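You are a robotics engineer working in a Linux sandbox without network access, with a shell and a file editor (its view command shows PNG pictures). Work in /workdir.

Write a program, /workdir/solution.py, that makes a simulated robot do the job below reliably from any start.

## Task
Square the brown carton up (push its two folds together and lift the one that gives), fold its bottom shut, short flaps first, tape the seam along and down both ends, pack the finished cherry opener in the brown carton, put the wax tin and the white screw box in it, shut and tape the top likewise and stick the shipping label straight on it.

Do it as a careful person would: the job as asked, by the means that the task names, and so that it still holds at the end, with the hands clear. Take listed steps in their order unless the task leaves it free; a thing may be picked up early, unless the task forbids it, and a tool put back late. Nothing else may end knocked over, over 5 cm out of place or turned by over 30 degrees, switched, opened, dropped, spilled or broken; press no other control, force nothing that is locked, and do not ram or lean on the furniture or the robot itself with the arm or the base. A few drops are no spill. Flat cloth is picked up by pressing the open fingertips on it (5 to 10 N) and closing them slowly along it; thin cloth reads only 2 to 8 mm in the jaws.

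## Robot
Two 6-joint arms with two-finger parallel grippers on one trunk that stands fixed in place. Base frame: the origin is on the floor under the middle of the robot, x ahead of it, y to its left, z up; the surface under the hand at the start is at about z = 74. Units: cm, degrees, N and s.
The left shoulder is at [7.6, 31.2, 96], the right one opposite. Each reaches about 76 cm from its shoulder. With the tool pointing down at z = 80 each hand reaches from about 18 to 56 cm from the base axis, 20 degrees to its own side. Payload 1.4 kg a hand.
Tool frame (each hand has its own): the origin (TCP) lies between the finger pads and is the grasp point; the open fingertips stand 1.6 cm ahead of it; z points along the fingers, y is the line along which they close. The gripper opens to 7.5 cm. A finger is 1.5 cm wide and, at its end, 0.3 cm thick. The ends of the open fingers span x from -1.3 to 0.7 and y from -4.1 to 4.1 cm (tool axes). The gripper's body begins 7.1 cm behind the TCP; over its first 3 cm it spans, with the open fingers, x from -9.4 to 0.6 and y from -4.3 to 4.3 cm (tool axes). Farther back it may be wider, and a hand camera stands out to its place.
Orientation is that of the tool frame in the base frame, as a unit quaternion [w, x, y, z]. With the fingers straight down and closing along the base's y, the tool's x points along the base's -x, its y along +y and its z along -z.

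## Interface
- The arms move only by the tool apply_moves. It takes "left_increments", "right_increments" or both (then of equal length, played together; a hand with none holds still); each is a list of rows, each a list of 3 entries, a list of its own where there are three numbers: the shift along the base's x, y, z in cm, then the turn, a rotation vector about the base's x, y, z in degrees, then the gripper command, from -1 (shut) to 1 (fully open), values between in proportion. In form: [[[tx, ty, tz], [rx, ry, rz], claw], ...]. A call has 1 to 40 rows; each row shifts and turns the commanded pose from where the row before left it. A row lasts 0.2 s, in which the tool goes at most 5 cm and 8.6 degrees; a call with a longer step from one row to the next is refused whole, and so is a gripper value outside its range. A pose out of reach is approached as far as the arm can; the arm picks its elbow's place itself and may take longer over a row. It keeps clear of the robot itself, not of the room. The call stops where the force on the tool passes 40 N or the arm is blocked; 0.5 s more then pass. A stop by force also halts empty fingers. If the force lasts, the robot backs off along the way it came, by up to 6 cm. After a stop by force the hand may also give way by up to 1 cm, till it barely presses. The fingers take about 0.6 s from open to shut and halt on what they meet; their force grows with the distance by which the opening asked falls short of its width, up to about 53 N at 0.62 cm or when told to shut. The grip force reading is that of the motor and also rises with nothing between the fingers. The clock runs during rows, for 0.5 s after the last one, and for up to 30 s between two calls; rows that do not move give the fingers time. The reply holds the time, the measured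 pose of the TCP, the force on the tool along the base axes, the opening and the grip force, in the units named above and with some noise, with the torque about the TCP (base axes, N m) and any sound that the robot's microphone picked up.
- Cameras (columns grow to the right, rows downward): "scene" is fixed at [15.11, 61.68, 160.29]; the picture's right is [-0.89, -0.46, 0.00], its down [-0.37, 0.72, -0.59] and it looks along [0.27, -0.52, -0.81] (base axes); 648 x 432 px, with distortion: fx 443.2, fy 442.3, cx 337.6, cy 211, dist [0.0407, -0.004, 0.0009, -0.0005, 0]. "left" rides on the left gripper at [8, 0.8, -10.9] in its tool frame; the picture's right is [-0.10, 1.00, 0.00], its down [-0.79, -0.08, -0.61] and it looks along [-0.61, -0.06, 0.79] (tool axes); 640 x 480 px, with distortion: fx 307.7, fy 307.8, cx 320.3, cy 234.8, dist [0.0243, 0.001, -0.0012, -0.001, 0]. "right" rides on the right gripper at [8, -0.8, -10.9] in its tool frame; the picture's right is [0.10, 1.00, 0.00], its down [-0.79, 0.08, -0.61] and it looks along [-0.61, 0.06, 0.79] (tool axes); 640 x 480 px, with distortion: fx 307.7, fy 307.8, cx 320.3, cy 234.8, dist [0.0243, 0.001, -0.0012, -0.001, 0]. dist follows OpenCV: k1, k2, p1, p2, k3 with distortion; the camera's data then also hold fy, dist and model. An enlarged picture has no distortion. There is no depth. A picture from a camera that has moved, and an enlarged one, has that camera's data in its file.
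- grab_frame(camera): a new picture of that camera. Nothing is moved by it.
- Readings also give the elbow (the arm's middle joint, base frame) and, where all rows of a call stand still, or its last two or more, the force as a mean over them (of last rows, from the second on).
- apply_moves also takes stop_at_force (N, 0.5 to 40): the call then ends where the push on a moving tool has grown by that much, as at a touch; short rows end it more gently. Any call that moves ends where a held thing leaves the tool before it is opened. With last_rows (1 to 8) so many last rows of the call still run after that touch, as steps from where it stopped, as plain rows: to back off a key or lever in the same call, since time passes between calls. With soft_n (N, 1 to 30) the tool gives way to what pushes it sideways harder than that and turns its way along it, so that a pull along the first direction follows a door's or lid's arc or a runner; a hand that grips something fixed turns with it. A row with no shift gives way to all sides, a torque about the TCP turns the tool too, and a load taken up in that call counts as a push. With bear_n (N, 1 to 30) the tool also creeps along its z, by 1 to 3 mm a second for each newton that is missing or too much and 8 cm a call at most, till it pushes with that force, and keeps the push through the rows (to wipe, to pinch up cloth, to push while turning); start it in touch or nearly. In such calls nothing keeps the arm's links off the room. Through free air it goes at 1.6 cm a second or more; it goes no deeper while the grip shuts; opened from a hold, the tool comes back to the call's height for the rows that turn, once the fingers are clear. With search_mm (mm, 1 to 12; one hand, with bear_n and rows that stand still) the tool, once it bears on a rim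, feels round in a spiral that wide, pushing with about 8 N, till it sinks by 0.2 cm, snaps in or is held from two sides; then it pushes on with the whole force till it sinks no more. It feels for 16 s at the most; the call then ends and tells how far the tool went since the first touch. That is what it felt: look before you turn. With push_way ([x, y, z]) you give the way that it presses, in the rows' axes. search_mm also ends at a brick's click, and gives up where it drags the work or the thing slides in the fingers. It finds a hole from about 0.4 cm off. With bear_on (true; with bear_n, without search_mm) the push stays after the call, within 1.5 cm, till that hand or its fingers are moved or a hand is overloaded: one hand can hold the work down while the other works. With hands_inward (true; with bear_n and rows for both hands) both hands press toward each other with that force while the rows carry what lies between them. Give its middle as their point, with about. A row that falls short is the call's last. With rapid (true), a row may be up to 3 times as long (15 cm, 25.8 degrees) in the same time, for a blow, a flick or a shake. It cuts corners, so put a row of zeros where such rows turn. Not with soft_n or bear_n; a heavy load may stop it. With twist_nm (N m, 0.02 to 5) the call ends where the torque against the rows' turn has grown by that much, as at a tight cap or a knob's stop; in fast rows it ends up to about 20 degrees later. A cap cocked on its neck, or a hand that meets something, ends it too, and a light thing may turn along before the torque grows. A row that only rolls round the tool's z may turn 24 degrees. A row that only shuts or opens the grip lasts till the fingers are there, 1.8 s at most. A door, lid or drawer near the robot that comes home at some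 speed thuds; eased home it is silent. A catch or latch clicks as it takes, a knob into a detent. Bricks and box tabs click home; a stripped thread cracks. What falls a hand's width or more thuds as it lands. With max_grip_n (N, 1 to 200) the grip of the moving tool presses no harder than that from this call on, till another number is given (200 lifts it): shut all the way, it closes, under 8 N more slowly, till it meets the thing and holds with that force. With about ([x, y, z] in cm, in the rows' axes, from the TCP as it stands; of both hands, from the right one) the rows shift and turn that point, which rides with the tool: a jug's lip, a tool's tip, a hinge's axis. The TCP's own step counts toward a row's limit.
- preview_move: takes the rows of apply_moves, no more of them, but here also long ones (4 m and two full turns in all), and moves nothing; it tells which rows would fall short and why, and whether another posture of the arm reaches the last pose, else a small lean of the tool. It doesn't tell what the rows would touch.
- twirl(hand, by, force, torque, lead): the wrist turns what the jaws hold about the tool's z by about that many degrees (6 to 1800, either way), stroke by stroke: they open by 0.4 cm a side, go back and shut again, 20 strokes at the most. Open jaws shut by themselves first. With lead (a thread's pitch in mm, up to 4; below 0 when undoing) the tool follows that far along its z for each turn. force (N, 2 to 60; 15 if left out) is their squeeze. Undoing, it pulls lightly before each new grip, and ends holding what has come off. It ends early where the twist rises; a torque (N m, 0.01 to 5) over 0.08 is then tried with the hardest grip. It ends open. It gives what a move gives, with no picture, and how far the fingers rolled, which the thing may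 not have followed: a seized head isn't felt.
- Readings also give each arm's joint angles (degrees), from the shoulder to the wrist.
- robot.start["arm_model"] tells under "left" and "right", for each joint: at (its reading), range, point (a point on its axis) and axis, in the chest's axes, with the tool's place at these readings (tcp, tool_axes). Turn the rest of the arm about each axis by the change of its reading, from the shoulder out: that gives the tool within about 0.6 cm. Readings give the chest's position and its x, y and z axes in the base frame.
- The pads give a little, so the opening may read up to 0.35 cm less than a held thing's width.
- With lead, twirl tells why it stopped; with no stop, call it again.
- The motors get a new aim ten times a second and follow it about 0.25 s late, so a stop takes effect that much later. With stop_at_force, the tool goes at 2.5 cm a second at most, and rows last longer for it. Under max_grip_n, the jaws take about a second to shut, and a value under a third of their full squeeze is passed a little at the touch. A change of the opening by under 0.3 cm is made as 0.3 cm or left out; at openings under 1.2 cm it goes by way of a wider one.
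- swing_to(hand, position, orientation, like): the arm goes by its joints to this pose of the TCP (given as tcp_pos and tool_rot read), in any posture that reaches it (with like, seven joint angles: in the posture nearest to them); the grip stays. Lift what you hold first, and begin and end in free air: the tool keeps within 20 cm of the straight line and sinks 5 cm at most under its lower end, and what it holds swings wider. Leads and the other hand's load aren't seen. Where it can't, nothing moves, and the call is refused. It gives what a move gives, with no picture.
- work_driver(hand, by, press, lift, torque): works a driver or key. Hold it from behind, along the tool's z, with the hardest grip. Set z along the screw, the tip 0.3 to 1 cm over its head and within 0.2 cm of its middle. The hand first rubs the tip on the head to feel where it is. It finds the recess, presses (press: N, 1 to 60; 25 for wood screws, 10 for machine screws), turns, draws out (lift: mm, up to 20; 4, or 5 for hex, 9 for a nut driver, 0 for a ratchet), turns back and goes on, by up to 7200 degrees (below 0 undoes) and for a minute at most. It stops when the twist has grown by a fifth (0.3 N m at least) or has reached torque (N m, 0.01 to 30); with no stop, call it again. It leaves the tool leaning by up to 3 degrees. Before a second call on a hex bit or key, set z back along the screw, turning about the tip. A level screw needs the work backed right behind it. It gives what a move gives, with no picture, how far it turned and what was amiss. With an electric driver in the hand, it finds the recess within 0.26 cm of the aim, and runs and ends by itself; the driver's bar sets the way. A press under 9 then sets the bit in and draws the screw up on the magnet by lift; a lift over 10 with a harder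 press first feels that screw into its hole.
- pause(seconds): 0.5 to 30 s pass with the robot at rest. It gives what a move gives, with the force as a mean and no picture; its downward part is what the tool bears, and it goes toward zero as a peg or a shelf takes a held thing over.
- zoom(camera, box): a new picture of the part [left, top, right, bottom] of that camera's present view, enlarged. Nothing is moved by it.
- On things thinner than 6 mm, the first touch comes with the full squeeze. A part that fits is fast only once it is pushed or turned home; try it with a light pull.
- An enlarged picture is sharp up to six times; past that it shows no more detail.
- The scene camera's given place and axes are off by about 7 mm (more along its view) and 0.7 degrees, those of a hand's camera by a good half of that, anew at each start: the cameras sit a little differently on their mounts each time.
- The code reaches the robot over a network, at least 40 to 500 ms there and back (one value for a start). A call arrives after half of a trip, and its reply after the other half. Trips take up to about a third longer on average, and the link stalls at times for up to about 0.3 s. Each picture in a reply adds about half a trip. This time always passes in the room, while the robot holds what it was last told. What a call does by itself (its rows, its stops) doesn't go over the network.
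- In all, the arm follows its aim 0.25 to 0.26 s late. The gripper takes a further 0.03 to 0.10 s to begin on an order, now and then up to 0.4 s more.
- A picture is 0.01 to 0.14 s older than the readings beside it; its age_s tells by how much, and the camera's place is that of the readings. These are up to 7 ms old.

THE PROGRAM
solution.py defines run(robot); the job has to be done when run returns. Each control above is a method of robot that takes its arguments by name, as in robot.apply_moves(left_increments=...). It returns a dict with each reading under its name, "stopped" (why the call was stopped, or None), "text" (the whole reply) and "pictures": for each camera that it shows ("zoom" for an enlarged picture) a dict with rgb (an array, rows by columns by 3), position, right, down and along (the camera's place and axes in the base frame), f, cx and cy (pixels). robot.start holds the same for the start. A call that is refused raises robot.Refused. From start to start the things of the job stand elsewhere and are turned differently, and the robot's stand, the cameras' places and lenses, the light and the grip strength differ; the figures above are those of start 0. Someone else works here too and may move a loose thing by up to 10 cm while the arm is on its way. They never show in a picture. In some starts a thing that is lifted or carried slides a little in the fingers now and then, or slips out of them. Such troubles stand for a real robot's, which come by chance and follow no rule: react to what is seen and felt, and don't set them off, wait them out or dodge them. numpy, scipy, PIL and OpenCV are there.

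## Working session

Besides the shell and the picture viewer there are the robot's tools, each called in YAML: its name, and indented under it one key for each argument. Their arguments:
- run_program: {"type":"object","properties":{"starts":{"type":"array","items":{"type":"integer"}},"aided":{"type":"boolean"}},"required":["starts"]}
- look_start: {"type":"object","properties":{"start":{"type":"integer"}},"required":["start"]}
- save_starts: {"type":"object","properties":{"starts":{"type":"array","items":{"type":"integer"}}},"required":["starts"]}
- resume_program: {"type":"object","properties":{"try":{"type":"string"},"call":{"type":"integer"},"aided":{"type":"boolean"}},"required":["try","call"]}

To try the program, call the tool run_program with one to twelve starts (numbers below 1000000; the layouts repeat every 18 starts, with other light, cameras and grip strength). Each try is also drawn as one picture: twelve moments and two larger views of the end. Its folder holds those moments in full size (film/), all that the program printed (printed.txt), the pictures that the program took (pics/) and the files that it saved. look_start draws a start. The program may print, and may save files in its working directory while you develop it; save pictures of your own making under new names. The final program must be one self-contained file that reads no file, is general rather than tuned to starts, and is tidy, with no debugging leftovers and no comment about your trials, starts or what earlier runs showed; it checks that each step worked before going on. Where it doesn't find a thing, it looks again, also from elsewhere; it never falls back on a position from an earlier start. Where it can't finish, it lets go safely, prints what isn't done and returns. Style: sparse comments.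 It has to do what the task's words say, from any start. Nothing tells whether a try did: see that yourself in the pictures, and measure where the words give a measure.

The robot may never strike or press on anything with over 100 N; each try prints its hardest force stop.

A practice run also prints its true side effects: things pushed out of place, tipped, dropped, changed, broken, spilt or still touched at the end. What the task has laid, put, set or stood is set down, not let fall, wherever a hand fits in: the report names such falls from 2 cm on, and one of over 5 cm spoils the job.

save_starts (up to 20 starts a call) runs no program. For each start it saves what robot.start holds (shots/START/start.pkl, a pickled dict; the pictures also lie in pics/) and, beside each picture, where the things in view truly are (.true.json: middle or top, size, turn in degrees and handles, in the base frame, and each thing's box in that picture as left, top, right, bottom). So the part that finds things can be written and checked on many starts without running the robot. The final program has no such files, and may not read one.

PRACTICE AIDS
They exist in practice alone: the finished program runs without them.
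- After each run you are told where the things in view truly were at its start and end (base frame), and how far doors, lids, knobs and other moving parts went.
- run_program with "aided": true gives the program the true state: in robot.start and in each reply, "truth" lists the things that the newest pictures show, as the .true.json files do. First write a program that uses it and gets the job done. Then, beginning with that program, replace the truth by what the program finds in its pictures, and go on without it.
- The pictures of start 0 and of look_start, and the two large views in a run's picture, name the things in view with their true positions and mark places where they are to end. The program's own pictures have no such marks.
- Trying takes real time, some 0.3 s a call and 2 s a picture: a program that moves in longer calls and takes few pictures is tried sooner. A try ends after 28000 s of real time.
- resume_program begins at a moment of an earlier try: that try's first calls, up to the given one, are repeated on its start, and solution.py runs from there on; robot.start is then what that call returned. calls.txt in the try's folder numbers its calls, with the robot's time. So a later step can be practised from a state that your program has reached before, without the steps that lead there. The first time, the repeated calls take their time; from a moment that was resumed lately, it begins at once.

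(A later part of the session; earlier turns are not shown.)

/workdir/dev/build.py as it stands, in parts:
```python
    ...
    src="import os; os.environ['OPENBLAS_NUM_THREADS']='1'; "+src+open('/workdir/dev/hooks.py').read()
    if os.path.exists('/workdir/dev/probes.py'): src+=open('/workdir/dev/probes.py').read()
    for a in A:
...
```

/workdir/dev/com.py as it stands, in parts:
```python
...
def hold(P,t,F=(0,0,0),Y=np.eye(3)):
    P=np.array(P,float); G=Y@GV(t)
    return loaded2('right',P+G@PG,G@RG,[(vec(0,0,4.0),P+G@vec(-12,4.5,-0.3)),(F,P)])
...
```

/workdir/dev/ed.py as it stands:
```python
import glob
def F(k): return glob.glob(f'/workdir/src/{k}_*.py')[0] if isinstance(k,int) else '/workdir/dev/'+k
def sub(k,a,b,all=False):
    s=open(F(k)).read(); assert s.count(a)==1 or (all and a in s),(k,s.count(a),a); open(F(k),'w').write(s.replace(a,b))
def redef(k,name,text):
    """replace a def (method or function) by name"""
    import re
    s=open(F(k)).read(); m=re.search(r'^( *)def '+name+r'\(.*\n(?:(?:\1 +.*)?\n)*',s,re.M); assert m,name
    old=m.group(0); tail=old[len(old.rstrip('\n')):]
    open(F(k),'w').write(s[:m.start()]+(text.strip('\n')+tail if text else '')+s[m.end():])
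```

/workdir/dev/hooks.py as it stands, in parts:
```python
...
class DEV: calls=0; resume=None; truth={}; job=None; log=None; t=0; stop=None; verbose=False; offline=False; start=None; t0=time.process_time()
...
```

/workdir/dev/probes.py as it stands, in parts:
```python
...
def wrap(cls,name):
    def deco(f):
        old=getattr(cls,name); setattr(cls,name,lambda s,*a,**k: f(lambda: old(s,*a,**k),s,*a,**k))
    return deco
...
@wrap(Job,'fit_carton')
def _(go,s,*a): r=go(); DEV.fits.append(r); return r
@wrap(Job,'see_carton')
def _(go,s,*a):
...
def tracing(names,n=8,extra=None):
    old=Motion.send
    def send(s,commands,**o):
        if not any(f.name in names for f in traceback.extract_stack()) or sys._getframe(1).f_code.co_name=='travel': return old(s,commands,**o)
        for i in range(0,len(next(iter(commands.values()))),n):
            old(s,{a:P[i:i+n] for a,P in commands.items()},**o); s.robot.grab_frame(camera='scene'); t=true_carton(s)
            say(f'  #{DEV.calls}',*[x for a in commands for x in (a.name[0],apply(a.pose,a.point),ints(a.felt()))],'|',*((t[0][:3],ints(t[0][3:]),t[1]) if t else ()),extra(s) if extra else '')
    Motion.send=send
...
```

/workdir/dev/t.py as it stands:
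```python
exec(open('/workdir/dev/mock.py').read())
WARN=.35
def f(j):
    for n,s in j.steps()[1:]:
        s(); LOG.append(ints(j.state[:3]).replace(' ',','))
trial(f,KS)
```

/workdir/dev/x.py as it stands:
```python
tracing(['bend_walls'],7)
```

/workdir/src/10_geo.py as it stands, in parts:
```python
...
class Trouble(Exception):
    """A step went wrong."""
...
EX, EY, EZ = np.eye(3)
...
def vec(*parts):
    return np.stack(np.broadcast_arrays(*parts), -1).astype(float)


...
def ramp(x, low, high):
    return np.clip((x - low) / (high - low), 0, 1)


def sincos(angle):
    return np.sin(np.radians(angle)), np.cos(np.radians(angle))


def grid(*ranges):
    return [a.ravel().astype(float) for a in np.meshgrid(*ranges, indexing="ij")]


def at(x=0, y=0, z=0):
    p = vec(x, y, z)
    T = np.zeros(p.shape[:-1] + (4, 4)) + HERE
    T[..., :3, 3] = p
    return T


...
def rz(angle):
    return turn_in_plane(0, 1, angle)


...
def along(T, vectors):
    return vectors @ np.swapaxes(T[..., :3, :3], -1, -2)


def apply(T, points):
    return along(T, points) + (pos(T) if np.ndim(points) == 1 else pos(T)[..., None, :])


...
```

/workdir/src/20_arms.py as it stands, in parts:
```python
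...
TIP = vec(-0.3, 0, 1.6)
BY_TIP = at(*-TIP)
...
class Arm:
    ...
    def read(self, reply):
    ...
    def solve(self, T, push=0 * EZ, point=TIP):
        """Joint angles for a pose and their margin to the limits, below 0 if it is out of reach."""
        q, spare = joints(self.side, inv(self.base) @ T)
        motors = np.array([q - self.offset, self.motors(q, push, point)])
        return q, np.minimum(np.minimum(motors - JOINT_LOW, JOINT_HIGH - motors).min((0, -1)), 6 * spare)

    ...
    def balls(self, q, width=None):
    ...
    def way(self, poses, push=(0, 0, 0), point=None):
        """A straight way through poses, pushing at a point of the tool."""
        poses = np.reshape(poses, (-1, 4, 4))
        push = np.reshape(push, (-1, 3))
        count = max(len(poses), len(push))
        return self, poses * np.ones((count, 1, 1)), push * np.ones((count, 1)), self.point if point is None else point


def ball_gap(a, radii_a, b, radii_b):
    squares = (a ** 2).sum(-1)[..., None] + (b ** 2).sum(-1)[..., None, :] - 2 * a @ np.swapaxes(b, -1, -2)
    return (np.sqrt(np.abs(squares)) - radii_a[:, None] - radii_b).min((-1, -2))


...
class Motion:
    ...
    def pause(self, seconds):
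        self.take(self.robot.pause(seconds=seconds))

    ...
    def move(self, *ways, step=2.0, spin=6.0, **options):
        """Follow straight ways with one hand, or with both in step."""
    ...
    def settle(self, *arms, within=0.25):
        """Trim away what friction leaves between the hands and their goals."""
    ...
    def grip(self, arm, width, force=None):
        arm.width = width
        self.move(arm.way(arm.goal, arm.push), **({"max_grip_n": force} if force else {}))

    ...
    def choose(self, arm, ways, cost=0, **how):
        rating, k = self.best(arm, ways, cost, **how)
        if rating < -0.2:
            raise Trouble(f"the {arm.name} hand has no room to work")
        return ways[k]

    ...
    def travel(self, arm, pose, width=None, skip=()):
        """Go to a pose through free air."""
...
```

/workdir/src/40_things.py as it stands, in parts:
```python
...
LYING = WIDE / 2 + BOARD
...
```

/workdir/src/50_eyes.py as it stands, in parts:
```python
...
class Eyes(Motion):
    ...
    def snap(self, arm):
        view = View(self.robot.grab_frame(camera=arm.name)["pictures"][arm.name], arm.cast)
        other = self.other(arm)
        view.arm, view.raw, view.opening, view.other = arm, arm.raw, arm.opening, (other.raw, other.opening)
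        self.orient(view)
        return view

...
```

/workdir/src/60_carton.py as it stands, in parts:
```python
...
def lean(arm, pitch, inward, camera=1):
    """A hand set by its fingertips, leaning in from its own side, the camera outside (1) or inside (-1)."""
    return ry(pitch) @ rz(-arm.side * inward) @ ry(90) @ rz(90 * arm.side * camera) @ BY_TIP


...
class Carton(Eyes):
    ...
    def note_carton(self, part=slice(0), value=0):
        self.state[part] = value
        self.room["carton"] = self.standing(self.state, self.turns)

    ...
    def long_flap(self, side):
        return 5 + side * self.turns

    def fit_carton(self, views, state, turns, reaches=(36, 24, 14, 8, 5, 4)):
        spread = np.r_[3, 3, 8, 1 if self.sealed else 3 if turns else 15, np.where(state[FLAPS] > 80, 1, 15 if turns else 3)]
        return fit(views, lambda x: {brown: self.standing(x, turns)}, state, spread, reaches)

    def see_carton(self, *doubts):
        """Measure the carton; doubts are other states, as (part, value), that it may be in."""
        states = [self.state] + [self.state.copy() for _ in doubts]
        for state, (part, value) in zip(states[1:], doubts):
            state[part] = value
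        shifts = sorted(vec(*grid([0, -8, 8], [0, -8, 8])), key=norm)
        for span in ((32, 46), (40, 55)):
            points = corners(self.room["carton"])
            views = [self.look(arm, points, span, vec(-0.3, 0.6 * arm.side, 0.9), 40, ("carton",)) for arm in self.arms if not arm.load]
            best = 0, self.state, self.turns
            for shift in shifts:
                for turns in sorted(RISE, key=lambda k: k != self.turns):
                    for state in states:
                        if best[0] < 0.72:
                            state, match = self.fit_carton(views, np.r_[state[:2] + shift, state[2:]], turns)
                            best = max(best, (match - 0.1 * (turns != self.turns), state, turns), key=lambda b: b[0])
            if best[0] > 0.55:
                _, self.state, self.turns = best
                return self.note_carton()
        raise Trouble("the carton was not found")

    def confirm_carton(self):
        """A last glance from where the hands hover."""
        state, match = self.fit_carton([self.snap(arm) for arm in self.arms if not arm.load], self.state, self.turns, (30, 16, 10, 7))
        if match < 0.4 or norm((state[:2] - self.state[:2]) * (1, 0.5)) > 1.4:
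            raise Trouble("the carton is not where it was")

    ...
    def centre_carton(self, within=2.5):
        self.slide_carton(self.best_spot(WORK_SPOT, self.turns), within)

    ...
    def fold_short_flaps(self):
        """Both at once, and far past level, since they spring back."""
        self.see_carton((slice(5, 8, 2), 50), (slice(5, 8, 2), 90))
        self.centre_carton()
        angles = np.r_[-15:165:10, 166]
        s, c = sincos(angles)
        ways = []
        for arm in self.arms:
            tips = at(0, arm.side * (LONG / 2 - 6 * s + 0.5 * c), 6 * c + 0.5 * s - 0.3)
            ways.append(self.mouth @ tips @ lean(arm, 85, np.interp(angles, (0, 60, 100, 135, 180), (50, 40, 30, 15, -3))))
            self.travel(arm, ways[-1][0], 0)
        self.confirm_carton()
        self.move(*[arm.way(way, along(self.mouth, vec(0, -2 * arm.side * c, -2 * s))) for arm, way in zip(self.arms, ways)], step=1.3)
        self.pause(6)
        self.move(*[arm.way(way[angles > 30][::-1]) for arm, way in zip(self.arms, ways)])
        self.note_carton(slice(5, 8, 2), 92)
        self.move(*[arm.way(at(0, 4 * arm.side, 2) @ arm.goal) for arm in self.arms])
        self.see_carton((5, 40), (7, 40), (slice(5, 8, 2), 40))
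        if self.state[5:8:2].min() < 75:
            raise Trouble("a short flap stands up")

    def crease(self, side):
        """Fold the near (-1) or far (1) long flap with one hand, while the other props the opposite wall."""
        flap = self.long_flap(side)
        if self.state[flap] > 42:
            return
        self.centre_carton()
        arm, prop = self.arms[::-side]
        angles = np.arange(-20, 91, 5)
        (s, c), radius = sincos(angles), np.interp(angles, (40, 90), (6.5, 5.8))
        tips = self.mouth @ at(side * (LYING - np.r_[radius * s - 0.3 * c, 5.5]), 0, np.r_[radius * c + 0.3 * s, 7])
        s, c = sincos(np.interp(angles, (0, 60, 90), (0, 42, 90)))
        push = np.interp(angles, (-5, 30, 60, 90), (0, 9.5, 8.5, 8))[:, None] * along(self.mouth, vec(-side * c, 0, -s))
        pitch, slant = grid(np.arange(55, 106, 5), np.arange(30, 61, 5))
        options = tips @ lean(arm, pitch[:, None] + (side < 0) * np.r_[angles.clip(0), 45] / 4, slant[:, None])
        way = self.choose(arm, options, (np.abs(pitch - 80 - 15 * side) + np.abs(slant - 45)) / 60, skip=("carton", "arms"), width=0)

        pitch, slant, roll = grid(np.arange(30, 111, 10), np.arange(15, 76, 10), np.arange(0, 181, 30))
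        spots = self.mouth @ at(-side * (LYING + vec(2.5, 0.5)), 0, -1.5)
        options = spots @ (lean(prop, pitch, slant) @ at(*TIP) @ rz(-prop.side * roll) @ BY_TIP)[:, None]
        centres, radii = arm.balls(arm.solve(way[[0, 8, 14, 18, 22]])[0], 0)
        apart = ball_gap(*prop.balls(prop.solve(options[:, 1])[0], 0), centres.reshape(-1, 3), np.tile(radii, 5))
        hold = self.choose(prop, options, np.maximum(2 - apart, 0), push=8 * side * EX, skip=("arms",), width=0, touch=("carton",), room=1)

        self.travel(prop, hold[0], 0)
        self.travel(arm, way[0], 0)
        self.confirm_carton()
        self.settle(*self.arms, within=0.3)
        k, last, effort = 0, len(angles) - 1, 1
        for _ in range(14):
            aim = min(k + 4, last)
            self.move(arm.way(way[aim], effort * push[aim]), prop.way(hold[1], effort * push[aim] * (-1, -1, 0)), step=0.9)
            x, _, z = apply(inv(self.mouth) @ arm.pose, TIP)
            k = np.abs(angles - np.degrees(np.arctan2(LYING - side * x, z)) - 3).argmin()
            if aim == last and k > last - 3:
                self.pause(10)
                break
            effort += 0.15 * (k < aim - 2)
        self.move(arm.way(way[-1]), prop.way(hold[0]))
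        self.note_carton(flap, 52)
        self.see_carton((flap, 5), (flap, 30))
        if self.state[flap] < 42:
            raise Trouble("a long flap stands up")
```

resume_program:
  try: "059_start14"
  call: 116
  aided: true

```text
start 14: the program ran to its end; ended at 426 s after 86 calls; force stops 0; side effects: none; picture: runs/060_start14/film.png
truly, at the start (base frame, cm): brown carton middle [35.8, 0.5, 74.2], turned -96.0 degrees; finished cherry opener middle [40.0, 30.8, 76.0], turned 174.0 degrees; brown carton inside top [30.3, 1.1, 82.6], turned -96.0 degrees; wax tin middle [60.0, 28.8, 75.1], turned -141.0 degrees; white screw box middle [63.5, 18.6, 75.0], turned 111.0 degrees; shipping label middle [63.3, -39.1, 81.5], turned -77.0 degrees; brown carton back wall middle [34.0, -15.9, 75.1], turned to 178.0 degrees (shut 90.0, open 0.0); brown carton back bottom flap middle [23.8, -14.8, 75.1], turned to 0.0 degrees (shut 90.0, open 0.0); brown carton front bottom flap middle [25.6, 1.6, 74.2], turned to 0.0 degrees (shut 90.0, open 0.0); brown carton back top flap middle [44.1, -17.0, 75.1], turned to 0.0 degrees (shut 90.0, open 0.0); brown carton left wall middle [36.5, 7.2, 74.9], turned to 2.0 degrees (shut 90.0, open 0.0); brown carton front top flap middle [46.0, -0.6, 74.2], turned to 0.0 degrees (shut 90.0, open 0.0); brown carton left bottom flap middle [26.7, 8.3, 74.9], turned to 0.0 degrees (shut 90.0, open 0.0); brown carton left top flap middle [46.3, 6.1, 74.9], turned to 0.0 degrees (shut 90.0, open 0.0); wax rag middle [53.5, 59.3, 90.1], its own corners [[42.7, 69.8, 90.1], [42.8, 49.1, 90.1], [63.7, 49.1, 90.1], [63.6, 69.9, 90.1]], 100% lying open; blue tape gun middle [40.4, -42.6, 76.9], turned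 10.0 degrees
truly, at the end (base frame, cm): brown carton middle [22.2, 0.7, 88.4], turned -96.0 degrees; finished cherry opener middle [40.0, 30.8, 76.0], turned 174.0 degrees; brown carton inside top [30.5, -0.1, 93.9], turned -96.0 degrees; wax tin middle [60.0, 28.8, 75.1], turned -141.0 degrees; white screw box middle [63.5, 18.6, 75.0], turned 111.0 degrees; shipping label middle [63.3, -39.1, 81.5], turned -77.0 degrees; brown carton left bottom flap middle [31.6, 10.8, 93.6], turned to 96.4 degrees (shut 90.0, open 0.0); brown carton front bottom flap middle [23.6, 0.6, 98.4], turned to 19.6 degrees (shut 90.0, open 0.0); brown carton right bottom flap middle [29.5, -11.1, 93.6], turned to 96.5 degrees (shut 90.0, open 0.0); brown carton left wall middle [32.0, 14.9, 88.4], turned to 89.3 degrees (shut 90.0, open 0.0); brown carton back bottom flap middle [35.6, -0.7, 97.0], turned to 53.5 degrees (shut 90.0, open 0.0); brown carton right wall middle [29.1, -15.3, 88.4], turned to 89.3 degrees (shut 90.0, open 0.0); brown carton back wall middle [38.9, -1.1, 88.4], turned to 90.7 degrees (shut 90.0, open 0.0); brown carton left top flap middle [32.0, 14.9, 78.5], turned to 0.0 degrees (shut 90.0, open 0.0); brown carton right top flap middle [29.1, -15.3, 78.5], turned to -0.0 degrees (shut 90.0, open 0.0); brown carton front top flap middle [22.3, 0.7, 78.1], turned to 2.1 degrees (shut 90.0, open 0.0)
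truly, parts that move: brown carton back wall turns from 90 (shut) to 0 (open) degrees: 178 at the start, 45.2 to 178 on the way, 90.7 at the end; brown carton back bottom flap turns from 90 (shut) to 0 (open) degrees: 0 at the start, 0 to 90.7 on the way, 53.5 at the end; brown carton front bottom flap turns from 90 (shut) to 0 (open) degrees: 0 at the start, 0 to 46 on the way, 19.6 at the end; brown carton back top flap turns from 90 (shut) to 0 (open) degrees: 0 at the start, -1.1 to 5.3 on the way, -0.8 at the end; brown carton left wall turns from 90 (shut) to 0 (open) degrees: 2 at the start, 2 to 134.8 on the way, 89.3 at the end; brown carton front top flap turns from 90 (shut) to 0 (open) degrees: 0 at the start, -0.5 to 4.3 on the way, 2.1 at the end; brown carton left bottom flap turns from 90 (shut) to 0 (open) degrees: 0 at the start, 0 to 161.2 on the way, 96.4 at the end; brown carton left top flap turns from 90 (shut) to 0 (open) degrees: 0 at the start, 0 to 0 on the way, 0 at the end
```

```bash
cd /workdir && dev/pr
```

```text
--- 060_start14
== 4 fold the bottom's long flaps #116 t237 cpu0
#117 l [26.5 -0.2 93. ] e [-0.1 0.1 0.1] F [1. -0. -0.] 0.0 r [32. -17.6 111.8] e [-0.1 0.3 -0.1] F [0. -0. 0.] 0.0
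#118 l [26.5 -0.3 93. ] e [-0.1 0. 0.1] F [1. -0. -0.] 0.0 r [48.4 -0.1 100.7] e [-0.3 -0.1 0.3] F [-0. 0. -0.] 0.0
#120 confirm [-0.4 0.8 -0.4 0.3] 0.98
#121 l [26.5 -0.3 93. ] e [-0.1 0. 0.1] F [1. -0. -0.] 0.0 r [48.7 -0.2 100.3] e [-0.1 -0.1 -0.1] F [-0. 0. -0.] 0.0
#122 l [28.5 -0.1 93.1] e [-0.2 0.2 0.2] F [4. -1. -1.] 0.0 r [46.9 -0. 100.4] e [0.3 0.1 -0.5] F [-1. -0. 0.] 0.0
#123 l [28.6 0. 93. ] e [-0.1 0.3 0.1] F [7. -1. -1.] 0.0 r [44.6 -0.2 100.8] e [-0.3 -0. 0. ] F [-4. 1. -2.] 0.0
#124 l [28.6 0. 93. ] e [-0. 0.3 0.1] F [9. -1. -1.] 0.0 r [43.2 -0. 99.9] e [0.9 0.1 0.3] F [-9. -0. -5.] 0.0
#125 l [28.6 0. 93. ] e [-0. 0.3 0.1] F [8. -1. -1.] 0.0 r [42.4 -0.2 98.9] e [0.8 -0.1 0.2] F [-8. 0. -5.] 0.0
#126 l [28.7 0. 93. ] e [0.1 0.3 0.1] F [6. -1. -1.] 0.0 r [40. 0.1 97. ] e [-0.9 0.3 -0.3] F [-5. -1. -5.] 0.0
#127 l [28.6 -0.2 93. ] e [-0. 0. 0.1] F [1. -0. -1.] 0.0 r [40.2 -0.1 95.4] e [-0.3 0. 0.7] F [2. 2. -11.] 0.0
#128 l [28.6 -0.2 93. ] e [-0. 0. 0.1] F [1. -0. -1.] 0.0 r [40.1 -0.1 95.4] e [-0.3 0.1 0.7] F [2. 2. -11.] 0.0
#129 l [26.7 -0.2 92.6] e [0.1 0.1 -0.3] F [-1. 0. 0.] 0.0 r [40.9 0.2 101.2] e [0.1 0.4 -0.2] F [0. -1. 0.] 0.0
#130 l [23.8 13.8 110.7] e [-0.2 0.2 -0.2] F [3. -1. -2.] 0.0 r [40.9 0.2 101.3] e [0.2 0.4 -0.1] F [0. -1. 0.] 0.0
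#132 l [23.8 13.8 110.6] e [-0.2 0.2 -0.2] F [3. -1. -1.] 0.0 r [27.9 -16.5 111.6] e [-0. 0.2 -0. ] F [-0. -1. 0.] 0.0
#133 see k1 [37.9 -0.6 -2.4] 90 1 92 53 92 d [0.2 -0.4 -3. ] m0.75/1 | e [0.3 0. 0.7] 90 0 97 53 97 tilt 90
#134 l [23.8 13.8 110.7] e [-0.2 0.2 -0.2] F [3. -1. -2.] 0.0 r [48.8 -0.8 93.4] e [-0.2 0.3 0.5] F [0. 0. 0.] 0.0
#135 l [26.9 -0.1 100.7] e [0. 0. 0.3] F [0. -1. -1.] 0.0 r [48.8 -0.9 93.3] e [-0.1 0.2 0.4] F [0. 0. 0.] 0.0
#138 l [26.9 -0.1 100.4] e [-0. 0. 0.] F [0. -1. -1.] 0.0 r [48.9 -0.9 93.1] e [-0. 0.1 0.2] F [1. 0. 0.] 0.0
#139 l [28.9 -0.2 100.6] e [-0.2 0.1 -0.3] F [2. -1. -0.] 0.0 r [46.8 -1.1 92.1] e [-0.1 -0.1 -0.8] F [-2. -1. 1.] 0.0
#140 l [30.5 -0.7 100.3] e [-0.8 -0.3 -0.3] F [7. 1. -2.] 0.0 r [47. -1.3 92.1] e [0.1 -0.3 -0.8] F [-7. -0. 1.] 0.0
#141 l [34.2 -0.6 100.6] e [1.3 -0.2 0.7] F [7. -0. -5.] 0.0 r [46.8 -1.2 92.1] e [-0.2 -0.3 -0.8] F [-9. -0. 1.] 0.0
#142 l [38.4 0.7 97.3] e [3.8 1.1 -0.5] F [-1. 1. -1.] 0.0 r [42.5 -0.6 92.5] e [-4.5 0.4 -0.4] F [-0. -1. 1.] 0.0
#143 l [37.3 -0.5 95.4] e [2.1 -0. 0.7] F [-2. -1. -8.] 0.0 r [46.5 -0.9 92.5] e [-0.5 0.1 -0.4] F [0. -1. 1.] 0.0
#144 l [37.3 -0.5 95.5] e [2.1 -0. 0.8] F [-2. -1. -8.] 0.0 r [46.6 -0.9 92.6] e [-0.4 0.1 -0.3] F [0. -1. 1.] 0.0
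#145 l [35. -0.6 101.3] e [0.1 -0.1 -0.1] F [0. -0. -0.] 0.0 r [48.8 -1.2 92.8] e [-0.1 -0.1 -0.1] F [-0. -0. 0.] 0.0
#146 l [33.5 15. 111.9] e [-0.1 -0.4 -0.2] F [-0. 0. 0.] 0.0 r [48.8 -1.2 92.8] e [-0.1 -0.1 -0.1] F [-0. -0. 0.] 0.0
#148 l [33.5 15. 111.9] e [-0.1 -0.4 -0.2] F [-0. 0. 0.] 0.0 r [30.3 -10.8 103. ] e [-0.2 0.1 -0.2] F [-0. -1. 2.] 0.0
#149 see k1 [32.9 -0.2 -3.1] 91 15 92 55 92 d [-5. 0.4 -0.7] m0.76/2 | e [0.5 0.2 0.6] 91 19 97 54 97 tilt 90
#149 !! a long flap stands up crease
#150 l [33.4 14.9 111.9] e [-0.1 -0.1 -0. ] F [0. -0. -0.] 0.0 r [30.2 -10.8 102.8] e [-0.1 0. -0.1] F [-0. -0. 1.] 0.0
#151 l [34. 17.3 89.3] e [0.2 -0.1 -0. ] F [-1. 2. 1.] 7.5 r [30.2 -10.7 102.7] e [-0.2 0.1 -0.2] F [0. -1. 1.] 0.0
#152 l [34. 17.3 89.3] e [0.2 -0. -0. ] F [-1. 2. 1.] 7.5 r [31.8 -17.8 89.6] e [-0.1 -0. 0.3] F [2. 2. -1.] 7.5
#155 l [34. 17.3 89.3] e [0.2 -0.1 -0. ] F [-1. 2. 1.] 7.5 r [31.9 -17.8 89.5] e [-0. 0. 0.2] F [1. 1. -1.] 7.5
#156 l [36.8 17.5 89.1] e [-0.2 -0.1 -0.2] F [-1. 1. 0.] 7.5 r [36.8 -17.4 89. ] e [-0.2 0.2 -0.3] F [-2. -2. 1.] 7.5
#157 l [25.3 12.5 108. ] e [0.1 0.1 -0.4] F [-0. 1. 0.] 7.5 r [36.8 -17.4 89.1] e [-0.2 0.2 -0.3] F [-2. -2. 1.] 7.5
#159 l [25.3 12.5 108. ] e [0.1 0.1 -0.4] F [-0. 1. 0.] 7.5 r [24.6 -13.9 112.1] e [-0.3 0. -0.4] F [-0. -1. 0.] 7.5
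#160 see k1 [36.8 0.1 0.9] 89 20 92 52 92 d [-0.2 0.1 0.9] m0.83/1 | e [-0. -0. 0.6] 89 19 97 53 97 tilt 90
#161 l [25.4 12.5 108. ] e [0.1 0.1 -0.4] F [-0. 0. 0.] 7.5 r [47.3 0. 93.3] e [-0.6 -0.2 0.4] F [-0. -0. -1.] 0.0
#162 l [25.9 -0.1 100.5] e [0.2 -0. 0.1] F [0. 0. 0.] 0.0 r [47.3 -0. 93.2] e [-0.6 -0.3 0.3] F [-0. -0. -1.] 0.0
#165 l [25.9 -0.1 100.5] e [0.1 -0. 0.1] F [0. 0. 0.] 0.0 r [47.4 0. 92.5] e [-0.5 -0.2 -0.4] F [-1. -1. -0.] 0.0
#166 l [25.9 -0.1 100.5] e [0.1 -0. 0.1] F [0. 0. 0.] 0.0 r [47.4 0. 92.3] e [-0.5 -0.2 -0.6] F [-1. -1. -0.] 0.0
#167 l [25.9 -0.1 100.5] e [0.1 -0. 0.1] F [0. 1. 0.] 0.0 r [47.7 0.2 92.4] e [-0.2 -0. -0.5] F [-1. -1. 0.] 0.0
#168 l [28.8 0.2 100.9] e [0.8 0.3 0. ] F [-0. 1. 1.] 0.0 r [45.3 0.2 92. ] e [-0.6 -0. -0.9] F [-1. -1. 1.] 0.0
#169 l [34.4 1.1 100.5] e [3.7 1.2 0.1] F [-1. 1. 1.] 0.0 r [40.8 0.3 92.1] e [-5.1 0.1 -0.8] F [-1. -1. 1.] 0.0
#170 l [37.3 1.1 96.6] e [3.4 1.1 -0.2] F [-2. 0. -3.] 0.0 r [42.3 0.5 92.3] e [-3.6 0.2 -0.6] F [0. -0. 0.] 0.0
#171 l [36.4 -0.2 96.1] e [2.3 -0.2 1.4] F [-2. -1. -9.] 0.0 r [45.7 0.4 92.5] e [-0.2 0.2 -0.4] F [0. -1. 0.] 0.0
#172 l [36.3 -0.2 96. ] e [2.3 -0.2 1.3] F [-2. -1. -9.] 0.0 r [45.7 0.4 92.6] e [-0.2 0.2 -0.3] F [0. -1. 0.] 0.0
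#173 l [33.9 -0.2 101.2] e [0.1 -0.2 -0.2] F [-0. 1. 1.] 0.0 r [47.8 0.5 92.9] e [-0.1 0.2 0. ] F [0. 0. -0.] 0.0
#174 l [31.9 16.7 111.5] e [0.3 -0.3 -0.4] F [-2. 1. 2.] 0.0 r [47.8 0.5 93. ] e [-0.1 0.3 0.1] F [0. 0. -0.] 0.0
#176 l [31.9 16.7 111.6] e [0.2 -0.3 -0.4] F [-1. 1. 2.] 0.0 r [25.8 -14.8 104.5] e [-0.1 0. -0.1] F [-0. -1. 1.] 0.0
#177 see k1 [30.8 0.5 -1.8] 89 17 92 55 92 d [-6. 0.5 -2.7] m0.73/29 | e [0.4 0.2 0.2] 88 20 96 54 97 tilt 90
#177 !! a long flap stands up crease
#178 l [31.9 16.6 111.5] e [0. -0.1 -0. ] F [-0. 0. 0.] 0.0 r [25.6 -14.8 104.3] e [-0.2 -0. -0.2] F [-0. -1. 1.] 0.0
#179 l [31.3 18.4 89.3] e [-0.1 0.3 -0. ] F [4. -6. -2.] 7.5 r [25.6 -14.8 104.3] e [-0.2 0. -0.2] F [-0. -1. 1.] 0.0
#180 l [31.3 18.4 89.3] e [-0. 0.3 -0. ] F [4. -5. -1.] 7.5 r [30.3 -17.1 89.3] e [-0. -0. -0.] F [0. 1. -0.] 7.5
#183 l [36.9 17.5 89. ] e [-0.1 -0.1 -0.4] F [-2. 3. 1.] 7.5 r [36.8 -17.6 89.4] e [-0.2 -0. 0.1] F [-0. 1. -0.] 7.5
#184 l [25.9 11.2 108.4] e [0.1 0. 0.1] F [-0. -1. -1.] 7.5 r [36.8 -17.6 89.4] e [-0.2 -0. 0.1] F [-0. 1. -0.] 7.5
#186 l [25.9 11.2 108.4] e [0.1 0. 0.1] F [0. -1. -1.] 7.5 r [25.3 -11.2 106.6] e [0. -0. -0.] F [-0. -0. 0.] 7.5
#187 see k1 [37. 0. 0.6] 89 21 92 72 92 d [-0. 0. 0.6] m0.83/1 | e [-0. 0.1 0.3] 89 20 96 53 97 tilt 90
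#188 l [25.9 11.2 108.4] e [0.1 0. 0.1] F [0. -1. -1.] 7.5 r [47.6 -0. 93. ] e [-0.4 -0.1 0.1] F [-0. -0. -1.] 0.0
#189 l [26.1 0.1 100.6] e [0.2 0.2 0.2] F [0. -1. -1.] 0.0 r [47.6 0.1 93. ] e [-0.5 -0. 0.1] F [-0. -0. -0.] 0.0
#192 l [25.9 -0.1 100.3] e [0. 0. -0.1] F [0. -0. -0.] 0.0 r [47.8 0.1 92.9] e [-0.3 -0. 0. ] F [-1. -1. -1.] 0.0
#193 l [28.7 -0. 100.9] e [0.5 0.1 -0. ] F [-0. -0. 0.] 0.0 r [45.3 -0.1 92.1] e [-0.7 -0.2 -0.8] F [-1. -1. 1.] 0.0
#194 l [34.4 0.8 100.4] e [3.5 0.9 0. ] F [-0. 1. 1.] 0.0 r [40.3 0.1 91.9] e [-5.7 -0. -1. ] F [-1. -1. 1.] 0.0
#195 l [37.4 1. 96.6] e [3.4 1.1 -0.1] F [-1. -1. -5.] 0.0 r [42.1 0.2 91.8] e [-3.9 0.1 -1.1] F [0. -1. 1.] 0.0
#196 l [35.9 -0.4 95.4] e [1.7 -0.3 0.7] F [-2. 0. -8.] 0.0 r [45.7 0.2 92.3] e [-0.3 0.1 -0.6] F [-0. -1. 1.] 0.0
#197 l [35.9 -0.4 95.5] e [1.7 -0.4 0.8] F [-2. 0. -8.] 0.0 r [45.7 0.2 92.3] e [-0.3 0.1 -0.6] F [-0. -1. 1.] 0.0
#198 l [34.2 -0.4 100.9] e [0.3 -0.4 -0.5] F [-1. 2. 1.] 0.0 r [47.9 0.1 92.8] e [-0.1 -0. -0.1] F [-1. -1. 0.] 0.0
#199 l [29.8 16.7 109.9] e [0.3 -0.1 -0.2] F [-2. 1. 2.] 0.0 r [48. 0.1 92.8] e [-0.1 0. -0.1] F [-1. -1. -0.] 0.0
#201 l [29.8 16.7 109.9] e [0.3 -0.1 -0.2] F [-2. 1. 2.] 0.0 r [27.9 -17.6 111.9] e [-0.1 0.3 0.2] F [1. 0. -1.] 0.0
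#202 see k1 [31. 0.6 -3.7] 90 51 92 55 93 d [-5.9 0.6 -4.3] m0.91/1 | e [0.4 0.1 -0.1] 89 20 96 54 96 tilt 90
== end #202 t426 cpu9
```

```bash
cd /workdir && cat > /tmp/e.py <<'EOF'
exec(open('/workdir/dev/ed.py').read())
sub(60,'''        (s, c), radius = sincos(angles), np.interp(angles, (40, 90), (6.5, 5.8))
        tips = self.mouth @ at(side * (LYING - np.r_[radius * s - 0.3 * c, 5.5]), 0, np.r_[radius * c + 0.3 * s, 7])
        s, c = sincos(np.interp(angles, (0, 60, 90), (0, 42, 90)))
        push = np.interp(angles, (-5, 30, 60, 90), (0, 9.5, 8.5, 8))[:, None] * along(self.mouth, vec(-side * c, 0, -s))
''','''        s, c = sincos(angles)
        tips = self.mouth @ at(side * (LYING - np.r_[6 * s - 0.3 * c, 5.5]), 0, np.r_[6 * c + 0.3 * s, 7])
        s, c = sincos(np.interp(angles, (0, 60, 90), (0, 45, 90)))
        normals = along(self.mouth, vec(-side * c, 0, -s))
''')
s=open(F(60)).read(); i=s.index("        k, last, effort"); k=s.index("        self.move(arm.way(way[-1]), prop.way(hold[0]))")
open(F(60),'w').write(s[:i]+'''        k, last, force = 0, len(angles) - 1, 0
        for _ in range(26):
            aim = min(k + 3, last)
            self.move(arm.way(way[aim], force * normals[aim]), prop.way(hold[1], force * normals[aim] * (-1, -1, 0)), step=0.9)
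            x, _, z = apply(inv(self.mouth) @ arm.pose, TIP)
            k = np.abs(angles - np.degrees(np.arctan2(LYING - side * x, z)) - 3).argmin()
            if aim == last and k > last - 3 and force > 6:
                self.pause(10)
                break
            force = np.clip(force + 0.7 * (aim - k) - 0.3 + (aim == last), 0, 17)
'''+s[k:])
sub(60,"self.see_carton((flap, 5), (flap, 30))","self.see_carton((flap, 5), (flap, 28), glances=[self.snap(arm)])")
sub(60,"def see_carton(self, *doubts):","def see_carton(self, *doubts, glances=()):")
sub(60,'''                    for state in states:
                        if best[0] < 0.72:
                            state, match = self.fit_carton(views, np.r_[state[:2] + shift, state[2:]], turns)
                            best = max(best, (match - 0.1 * (turns != self.turns), state, turns), key=lambda b: b[0])
''','''                    for state in states if best[0] < 0.7 else []:
                        state, match = self.fit_carton([*views, *glances], np.r_[state[:2] + shift, state[2:]], turns)
                        best = max(best, (match - 0.1 * (turns != self.turns), state, turns), key=lambda b: b[0])
''')
sub(60,"(flap, 5), (flap, 28), glances","(flap, 5), (flap, 28), glances")
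open(F('x.py'),'w').write('''
@wrap(Motion,'move')
def _(go,s,*w,**o):
    go(); f=sys._getframe(2)
    if f.f_code.co_name=='crease' and 'aim' in f.f_locals:
        l=f.f_locals; x,_,z=apply(inv(s.mouth)@l['arm'].pose,TIP); x=LYING-l['side']*x; print(f"{l['force']:.0f}N:{np.degrees(np.arctan2(x,z)):.0f}/{np.hypot(x,z):.1f}",end=' ')
''')
EOF
python3 /tmp/e.py; python3 dev/build.py from=59:14:4 x.py
```

```text
resume 059_start14 call 116
1373 lines
```

resume_program:
  try: "059_start14"
  call: 116
  aided: true

```text
start 14: the program ran to its end; ended at 270 s after 21 calls; force stops 0; side effects: none; picture: runs/061_start14/film.png
truly, at the start (base frame, cm): brown carton middle [35.8, 0.5, 74.2], turned -96.0 degrees; finished cherry opener middle [40.0, 30.8, 76.0], turned 174.0 degrees; brown carton inside top [30.3, 1.1, 82.6], turned -96.0 degrees; wax tin middle [60.0, 28.8, 75.1], turned -141.0 degrees; white screw box middle [63.5, 18.6, 75.0], turned 111.0 degrees; shipping label middle [63.3, -39.1, 81.5], turned -77.0 degrees; brown carton back wall middle [34.0, -15.9, 75.1], turned to 178.0 degrees (shut 90.0, open 0.0); brown carton back bottom flap middle [23.8, -14.8, 75.1], turned to 0.0 degrees (shut 90.0, open 0.0); brown carton front bottom flap middle [25.6, 1.6, 74.2], turned to 0.0 degrees (shut 90.0, open 0.0); brown carton back top flap middle [44.1, -17.0, 75.1], turned to 0.0 degrees (shut 90.0, open 0.0); brown carton left wall middle [36.5, 7.2, 74.9], turned to 2.0 degrees (shut 90.0, open 0.0); brown carton front top flap middle [46.0, -0.6, 74.2], turned to 0.0 degrees (shut 90.0, open 0.0); brown carton left bottom flap middle [26.7, 8.3, 74.9], turned to 0.0 degrees (shut 90.0, open 0.0); brown carton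 left top flap middle [46.3, 6.1, 74.9], turned to 0.0 degrees (shut 90.0, open 0.0); wax rag middle [53.5, 59.3, 90.1], its own corners [[42.7, 69.8, 90.1], [42.8, 49.1, 90.1], [63.7, 49.1, 90.1], [63.6, 69.9, 90.1]], 100% lying open; blue tape gun middle [40.4, -42.6, 76.9], turned 10.0 degrees
truly, at the end (base frame, cm): brown carton middle [29.4, -0.7, 88.4], turned -92.0 degrees; finished cherry opener middle [40.0, 30.8, 76.0], turned 174.0 degrees; brown carton inside top [37.9, -1.1, 93.9], turned -92.0 degrees; wax tin middle [60.0, 28.8, 75.1], turned -141.0 degrees; white screw box middle [63.5, 18.6, 75.0], turned 111.0 degrees; shipping label middle [63.3, -39.1, 81.5], turned -77.0 degrees; brown carton back bottom flap middle [44.1, -2.0, 98.0], turned to 31.4 degrees (shut 90.0, open 0.0); brown carton front bottom flap middle [29.5, -0.7, 98.7], turned to 0.2 degrees (shut 90.0, open 0.0); brown carton right bottom flap middle [37.6, -12.4, 93.6], turned to 96.9 degrees (shut 90.0, open 0.0); brown carton back wall middle [46.3, -2.0, 88.4], turned to 92.4 degrees (shut 90.0, open 0.0); brown carton left bottom flap middle [38.1, 9.6, 93.6], turned to 96.8 degrees (shut 90.0, open 0.0); brown carton front top flap middle [29.5, -0.7, 78.1], turned to 1.1 degrees (shut 90.0, open 0.0); brown carton right wall middle [37.3, -16.6, 88.4], turned to 87.6 degrees (shut 90.0, open 0.0); brown carton left wall middle [38.5, 13.8, 88.4], turned to 87.6 degrees (shut 90.0, open 0.0); brown carton left top flap middle [38.5, 13.8, 78.5], turned to 0.0 degrees (shut 90.0, open 0.0); brown carton back top flap middle [46.2, -2.0, 78.1], turned to 1.4 degrees (shut 90.0, open 0.0)
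truly, parts that move: brown carton back wall turns from 90 (shut) to 0 (open) degrees: 178 at the start, 90.8 to 178 on the way, 92.4 at the end; brown carton back bottom flap turns from 90 (shut) to 0 (open) degrees: 0 at the start, 0 to 62 on the way, 31.4 at the end; brown carton front bottom flap turns from 90 (shut) to 0 (open) degrees: 0 at the start, 0 to 0.3 on the way, 0.2 at the end; brown carton back top flap turns from 90 (shut) to 0 (open) degrees: 0 at the start, 0 to 4.2 on the way, 1.4 at the end; brown carton left wall turns from 90 (shut) to 0 (open) degrees: 2 at the start, 2 to 89.2 on the way, 87.6 at the end; brown carton front top flap turns from 90 (shut) to 0 (open) degrees: 0 at the start, -0.5 to 1.2 on the way, 1.1 at the end; brown carton left bottom flap turns from 90 (shut) to 0 (open) degrees: 0 at the start, 0 to 97 on the way, 96.8 at the end; brown carton left top flap turns from 90 (shut) to 0 (open) degrees: 0 at the start, 0 to 0 on the way, 0 at the end
```

```bash
cd /workdir && dev/pr
```

```text
--- 061_start14
== 4 fold the bottom's long flaps #116 t237 cpu0
#120 confirm [-0.4 0.7 -0.3 0.3] 0.98
0N:-14/5.8 0N:-9/6.1 1N:-3/6.2 3N:1/6.1 4N:7/6.1 5N:14/6.0 6N:22/5.8 6N:24/5.7 8N:24/5.7 10N:29/5.6 11N:52/6.4 9N:94/10.8 6N:102/6.7 6N:38/8.6 Traceback (most recent call last):
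  File "solution.py", line 1307, in run
    if k is not None: job.work(k)
                      ~~~~~~~~^^^
  File "solution.py", line 1217, in work
    self.attempt(k, steps[k][1])
    ~~~~~~~~~~~~^^^^^^^^^^^^^^^^
  File "solution.py", line 1298, in attempt
    _attempt(self,k,step)
    ~~~~~~~~^^^^^^^^^^^^^
  File "solution.py", line 1225, in attempt
    return step()
  File "solution.py", line 1211, in <lambda>
    ("fold the bottom's long flaps", lambda: [self.crease(side) for side in (1, -1)])]
                                              ~~~~~~~~~~~^^^^^^
  File "solution.py", line 1201, in crease
    self.see_carton((flap, 5), (flap, 28), glances=[self.snap(arm)])
    ~~~~~~~~~~~~~~~^^^^^^^^^^^^^^^^^^^^^^^^^^^^^^^^^^^^^^^^^^^^^^^^^
  File "solution.py", line 1325, in <lambda>
    old=getattr(cls,name); setattr(cls,name,lambda s,*a,**k: f(lambda: old(s,*a,**k),s,*a,**k))
                                                             ~^^^^^^^^^^^^^^^^^^^^^^^^^^^^^^^^
TypeError: _() got an unexpected keyword argument 'glances'
```

```bash
cd /workdir && cat > /tmp/e.py <<'EOF'
exec(open('/workdir/dev/ed.py').read())
sub('probes.py',"def _(go,s,*a):\n    DEV.fits.clear(); was","def _(go,s,*a,**k):\n    DEV.fits.clear(); was")
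redef(60,'crease','''
    def crease(self, side):
        """Fold the near (-1) or far (1) long flap, its edge between two fingertips, while the other hand props the wall."""
        flap = self.long_flap(side)
        if self.state[flap] > 42:
            return
        self.centre_carton()
        arm, prop = self.arms[::-side]
        angles = np.linspace(max(self.state[flap], 0), 90, 19)
        (s, c), radius = sincos(angles), np.interp(angles, (20, 35, 60), (5.7, 6.4, 6.9))
        tips = self.mouth @ at(side * (LYING - radius * s - 0.65 * ramp(angles, -5, 20)), 0, radius * c + 0.2)
        tips = np.concatenate([at(z=4) @ tips[:1], tips, at(z=7) @ tips[-1:]])
        push = np.interp(angles, (0, 15, 35, 60, 80), (0, 4, 5, 2.5, 0)) * ramp(angles - angles[0], 0, 15)
        press = np.interp(angles, (0, 15, 35, 90), (0, 2, 9, 7)) * ramp(angles - angles[0], 0, 15)
        pitch, slant = grid(np.arange(70, 111, 5), np.arange(30, 61, 5))
        way = self.choose(arm, tips @ lean(arm, pitch, slant)[:, None], (np.abs(pitch - 90) + np.abs(slant - 40) / 2) / 40,
                          skip=("carton", "arms"), width=2)

        pitch, slant, roll = grid(np.arange(30, 111, 10), np.arange(15, 76, 10), np.arange(0, 181, 30))
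        spots = self.mouth @ at(-side * (LYING + vec(2.5, 0.5)), 0, -1.5)
        options = spots @ (lean(prop, pitch, slant) @ at(*TIP) @ rz(-prop.side * roll) @ BY_TIP)[:, None]
        centres, radii = arm.balls(arm.solve(way[::4])[0], 2)
        apart = ball_gap(*prop.balls(prop.solve(options[:, 1])[0], 0), centres.reshape(-1, 3), np.tile(radii, len(centres)))
        hold = self.choose(prop, options, np.maximum(2 - apart, 0), push=5 * side * EX, skip=("arms",), width=0, touch=("carton",), room=1)

        self.travel(prop, hold[0], 0)
        self.travel(arm, way[0], 4.5)
        self.confirm_carton()
        self.settle(*self.arms, within=0.3)
        self.move(arm.way(way[1]), prop.way(hold[1]))
        self.grip(arm, 1.3)
        self.move(arm.way(way[1:-1], along(self.mouth, vec(-side * push, 0, -press))),
                  prop.way(hold[1], along(self.mouth, vec(side * push, 0, 0))), step=0.9)
        self.pause(10)
        self.move(arm.way(way[-1]), prop.way(hold[0]))
        self.note_carton(flap, 52)
        self.see_carton((flap, 5), (flap, 28), glances=[self.snap(arm)])
        if self.state[flap] < 42:
            raise Trouble("a long flap stands up")
''')
open(F('x.py'),'w').write("tracing(['crease'],4)\n")
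EOF
python3 /tmp/e.py; dev/py dev/t.py 14 1; python3 dev/build.py from=59:14:4 x.py
```

```text
14 35,-7,0 37,-3,0 37,0,0 | 183s cpu9
1 31,-1,0 carry0.3(joint@7 q4)(joint@7 q4) 35,0,0 | 174s cpu10
resume 059_start14 call 116
1364 lines
```

resume_program:
  try: "059_start14"
  call: 116
  aided: true

```text
start 14: the program ran to its end; ended at 285 s after 41 calls; force stops 0; side effects: carton back bottom is still touched; picture: runs/062_start14/film.png
truly, at the start (base frame, cm): brown carton middle [35.8, 0.5, 74.2], turned -96.0 degrees; finished cherry opener middle [40.0, 30.8, 76.0], turned 174.0 degrees; brown carton inside top [30.3, 1.1, 82.6], turned -96.0 degrees; wax tin middle [60.0, 28.8, 75.1], turned -141.0 degrees; white screw box middle [63.5, 18.6, 75.0], turned 111.0 degrees; shipping label middle [63.3, -39.1, 81.5], turned -77.0 degrees; brown carton back wall middle [34.0, -15.9, 75.1], turned to 178.0 degrees (shut 90.0, open 0.0); brown carton back bottom flap middle [23.8, -14.8, 75.1], turned to 0.0 degrees (shut 90.0, open 0.0); brown carton front bottom flap middle [25.6, 1.6, 74.2], turned to 0.0 degrees (shut 90.0, open 0.0); brown carton back top flap middle [44.1, -17.0, 75.1], turned to 0.0 degrees (shut 90.0, open 0.0); brown carton left wall middle [36.5, 7.2, 74.9], turned to 2.0 degrees (shut 90.0, open 0.0); brown carton front top flap middle [46.0, -0.6, 74.2], turned to 0.0 degrees (shut 90.0, open 0.0); brown carton left bottom flap middle [26.7, 8.3, 74.9], turned to 0.0 degrees (shut 90.0, open 0.0); brown carton left top flap middle [46.3, 6.1, 74.9], turned to 0.0 degrees (shut 90.0, open 0.0); wax rag middle [53.5, 59.3, 90.1], its own corners [[42.7, 69.8, 90.1], [42.8, 49.1, 90.1], [63.7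, 49.1, 90.1], [63.6, 69.9, 90.1]], 100% lying open; blue tape gun middle [40.4, -42.6, 76.9], turned 10.0 degrees
truly, at the end (base frame, cm): brown carton middle [41.5, 18.2, 99.9], turned -153.0 degrees; finished cherry opener middle [40.0, 30.8, 76.0], turned 174.0 degrees; brown carton inside top [44.6, 9.0, 97.3], turned -153.0 degrees; wax tin middle [60.0, 28.8, 75.1], turned -141.0 degrees; white screw box middle [63.5, 18.6, 75.0], turned 111.0 degrees; shipping label middle [63.3, -39.1, 81.5], turned -77.0 degrees; brown carton back bottom flap middle [46.7, 0.4, 95.1], turned to 9.7 degrees (shut 90.0, open 0.0); brown carton right wall middle [29.2, 5.7, 102.0], turned to 87.6 degrees (shut 90.0, open 0.0); brown carton right bottom flap middle [35.7, 4.5, 102.7], turned to 96.5 degrees (shut 90.0, open 0.0); brown carton back wall middle [40.2, 5.4, 89.0], turned to 92.4 degrees (shut 90.0, open 0.0); brown carton right top flap middle [22.9, 11.1, 96.6], turned to -0.0 degrees (shut 90.0, open 0.0); brown carton front bottom flap middle [48.1, 12.6, 105.6], turned to 0.3 degrees (shut 90.0, open 0.0); brown carton left bottom flap middle [52.7, 13.5, 91.9], turned to 96.4 degrees (shut 90.0, open 0.0); brown carton left wall middle [52.6, 17.9, 86.9], turned to 87.6 degrees (shut 90.0, open 0.0); brown carton back top flap middle [33.7, 11.2, 83.5], turned to 4.0 degrees (shut 90.0, open 0.0); brown carton front top flap middle [35.0, 23.7, 94.2], turned to 1.1 degrees (shut 90.0, open 0.0)
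truly, parts that move: brown carton back wall turns from 90 (shut) to 0 (open) degrees: 178 at the start, 87.8 to 178 on the way, 92.4 at the end; brown carton back bottom flap turns from 90 (shut) to 0 (open) degrees: 0 at the start, 0 to 15.3 on the way, 9.7 at the end; brown carton front bottom flap turns from 90 (shut) to 0 (open) degrees: 0 at the start, 0 to 0.3 on the way, 0.3 at the end; brown carton back top flap turns from 90 (shut) to 0 (open) degrees: 0 at the start, -0.8 to 7.3 on the way, 4 at the end; brown carton left wall turns from 90 (shut) to 0 (open) degrees: 2 at the start, 2 to 92.2 on the way, 87.6 at the end; brown carton front top flap turns from 90 (shut) to 0 (open) degrees: 0 at the start, 0 to 3.1 on the way, 1.1 at the end; brown carton left bottom flap turns from 90 (shut) to 0 (open) degrees: 0 at the start, 0 to 97 on the way, 96.4 at the end; brown carton left top flap turns from 90 (shut) to 0 (open) degrees: 0 at the start, 0 to 0 on the way, 0 at the end
```

```bash
cd /workdir && dev/pr
```

```text
--- 062_start14
== 4 fold the bottom's long flaps #116 t237 cpu0
#122 l [26.8 -0.3 92.9] 0 0 0 | [37.3 -0.3 0.3] 89 0 97 0 97 90
#124 r [46.1 0.1 99.8] 0 -1 1 l [28.7 -0.5 93.2] 1 0 -1 | [37.3 -0.3 0.3] 89 0 97 0 97 90
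#126 r [46. 0.1 99.8] 0 -1 1 | [37.3 -0.3 0.3] 89 0 97 0 97 90
#128 r [44.9 -0.4 99.8] -5 0 -2 l [28.7 -0.4 93.1] 5 0 -1 | [37.3 -0.5 0.3] 88 0 97 8 97 90
#130 r [44.5 -0.4 99.7] -9 -1 -7 l [28.7 -0.4 93.1] 6 0 -1 | [37.2 -0.5 0.3] 88 0 97 13 97 90
#132 r [44.5 -0.4 99.3] -8 -1 -7 l [28.5 -0.4 93.1] 6 -1 -2 | [37. -0.5 0.3] 88 0 97 13 97 90
#134 r [44.7 -0.5 98.3] -7 0 -7 l [28.4 -0.4 93.1] 5 -1 -2 | [36.9 -0.5 0.3] 88 0 97 12 97 90
#136 r [44.6 -0.4 98.5] -5 3 -10 l [28.4 -0.4 93.1] 4 -1 -2 | [36.9 -0.5 0.3] 88 0 97 14 97 90
#139 r [41.2 0.1 102.4] -4 -1 0 l [26.4 -0.8 92.6] 1 1 1 | [36.6 -0.6 6.6] 88 0 97 1 97 72
#141 stopped in row 4 (right hand): the held thing left the tool; the comma send<travel<look<see_carton
#141 !! stopped in row 4 (right hand): the held thing left the tool; the commanded pose is now the measured one travel<look<see_carton<crease
#146 confirm [1. -1.7 8.7 -0.2] 0.04
#146 !! the carton is not where it was confirm_carton<crease
#151 confirm [0.1 -1.4 4.3 -0.2] 0.04
#151 !! the carton is not where it was confirm_carton<crease
#156 confirm [1.6 -1.3 11.2 -0. ] 0.08
#156 !! the carton is not where it was confirm_carton<crease
Stopped: the carton is not where it was. Not done: fold the bottom's long flaps.
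```

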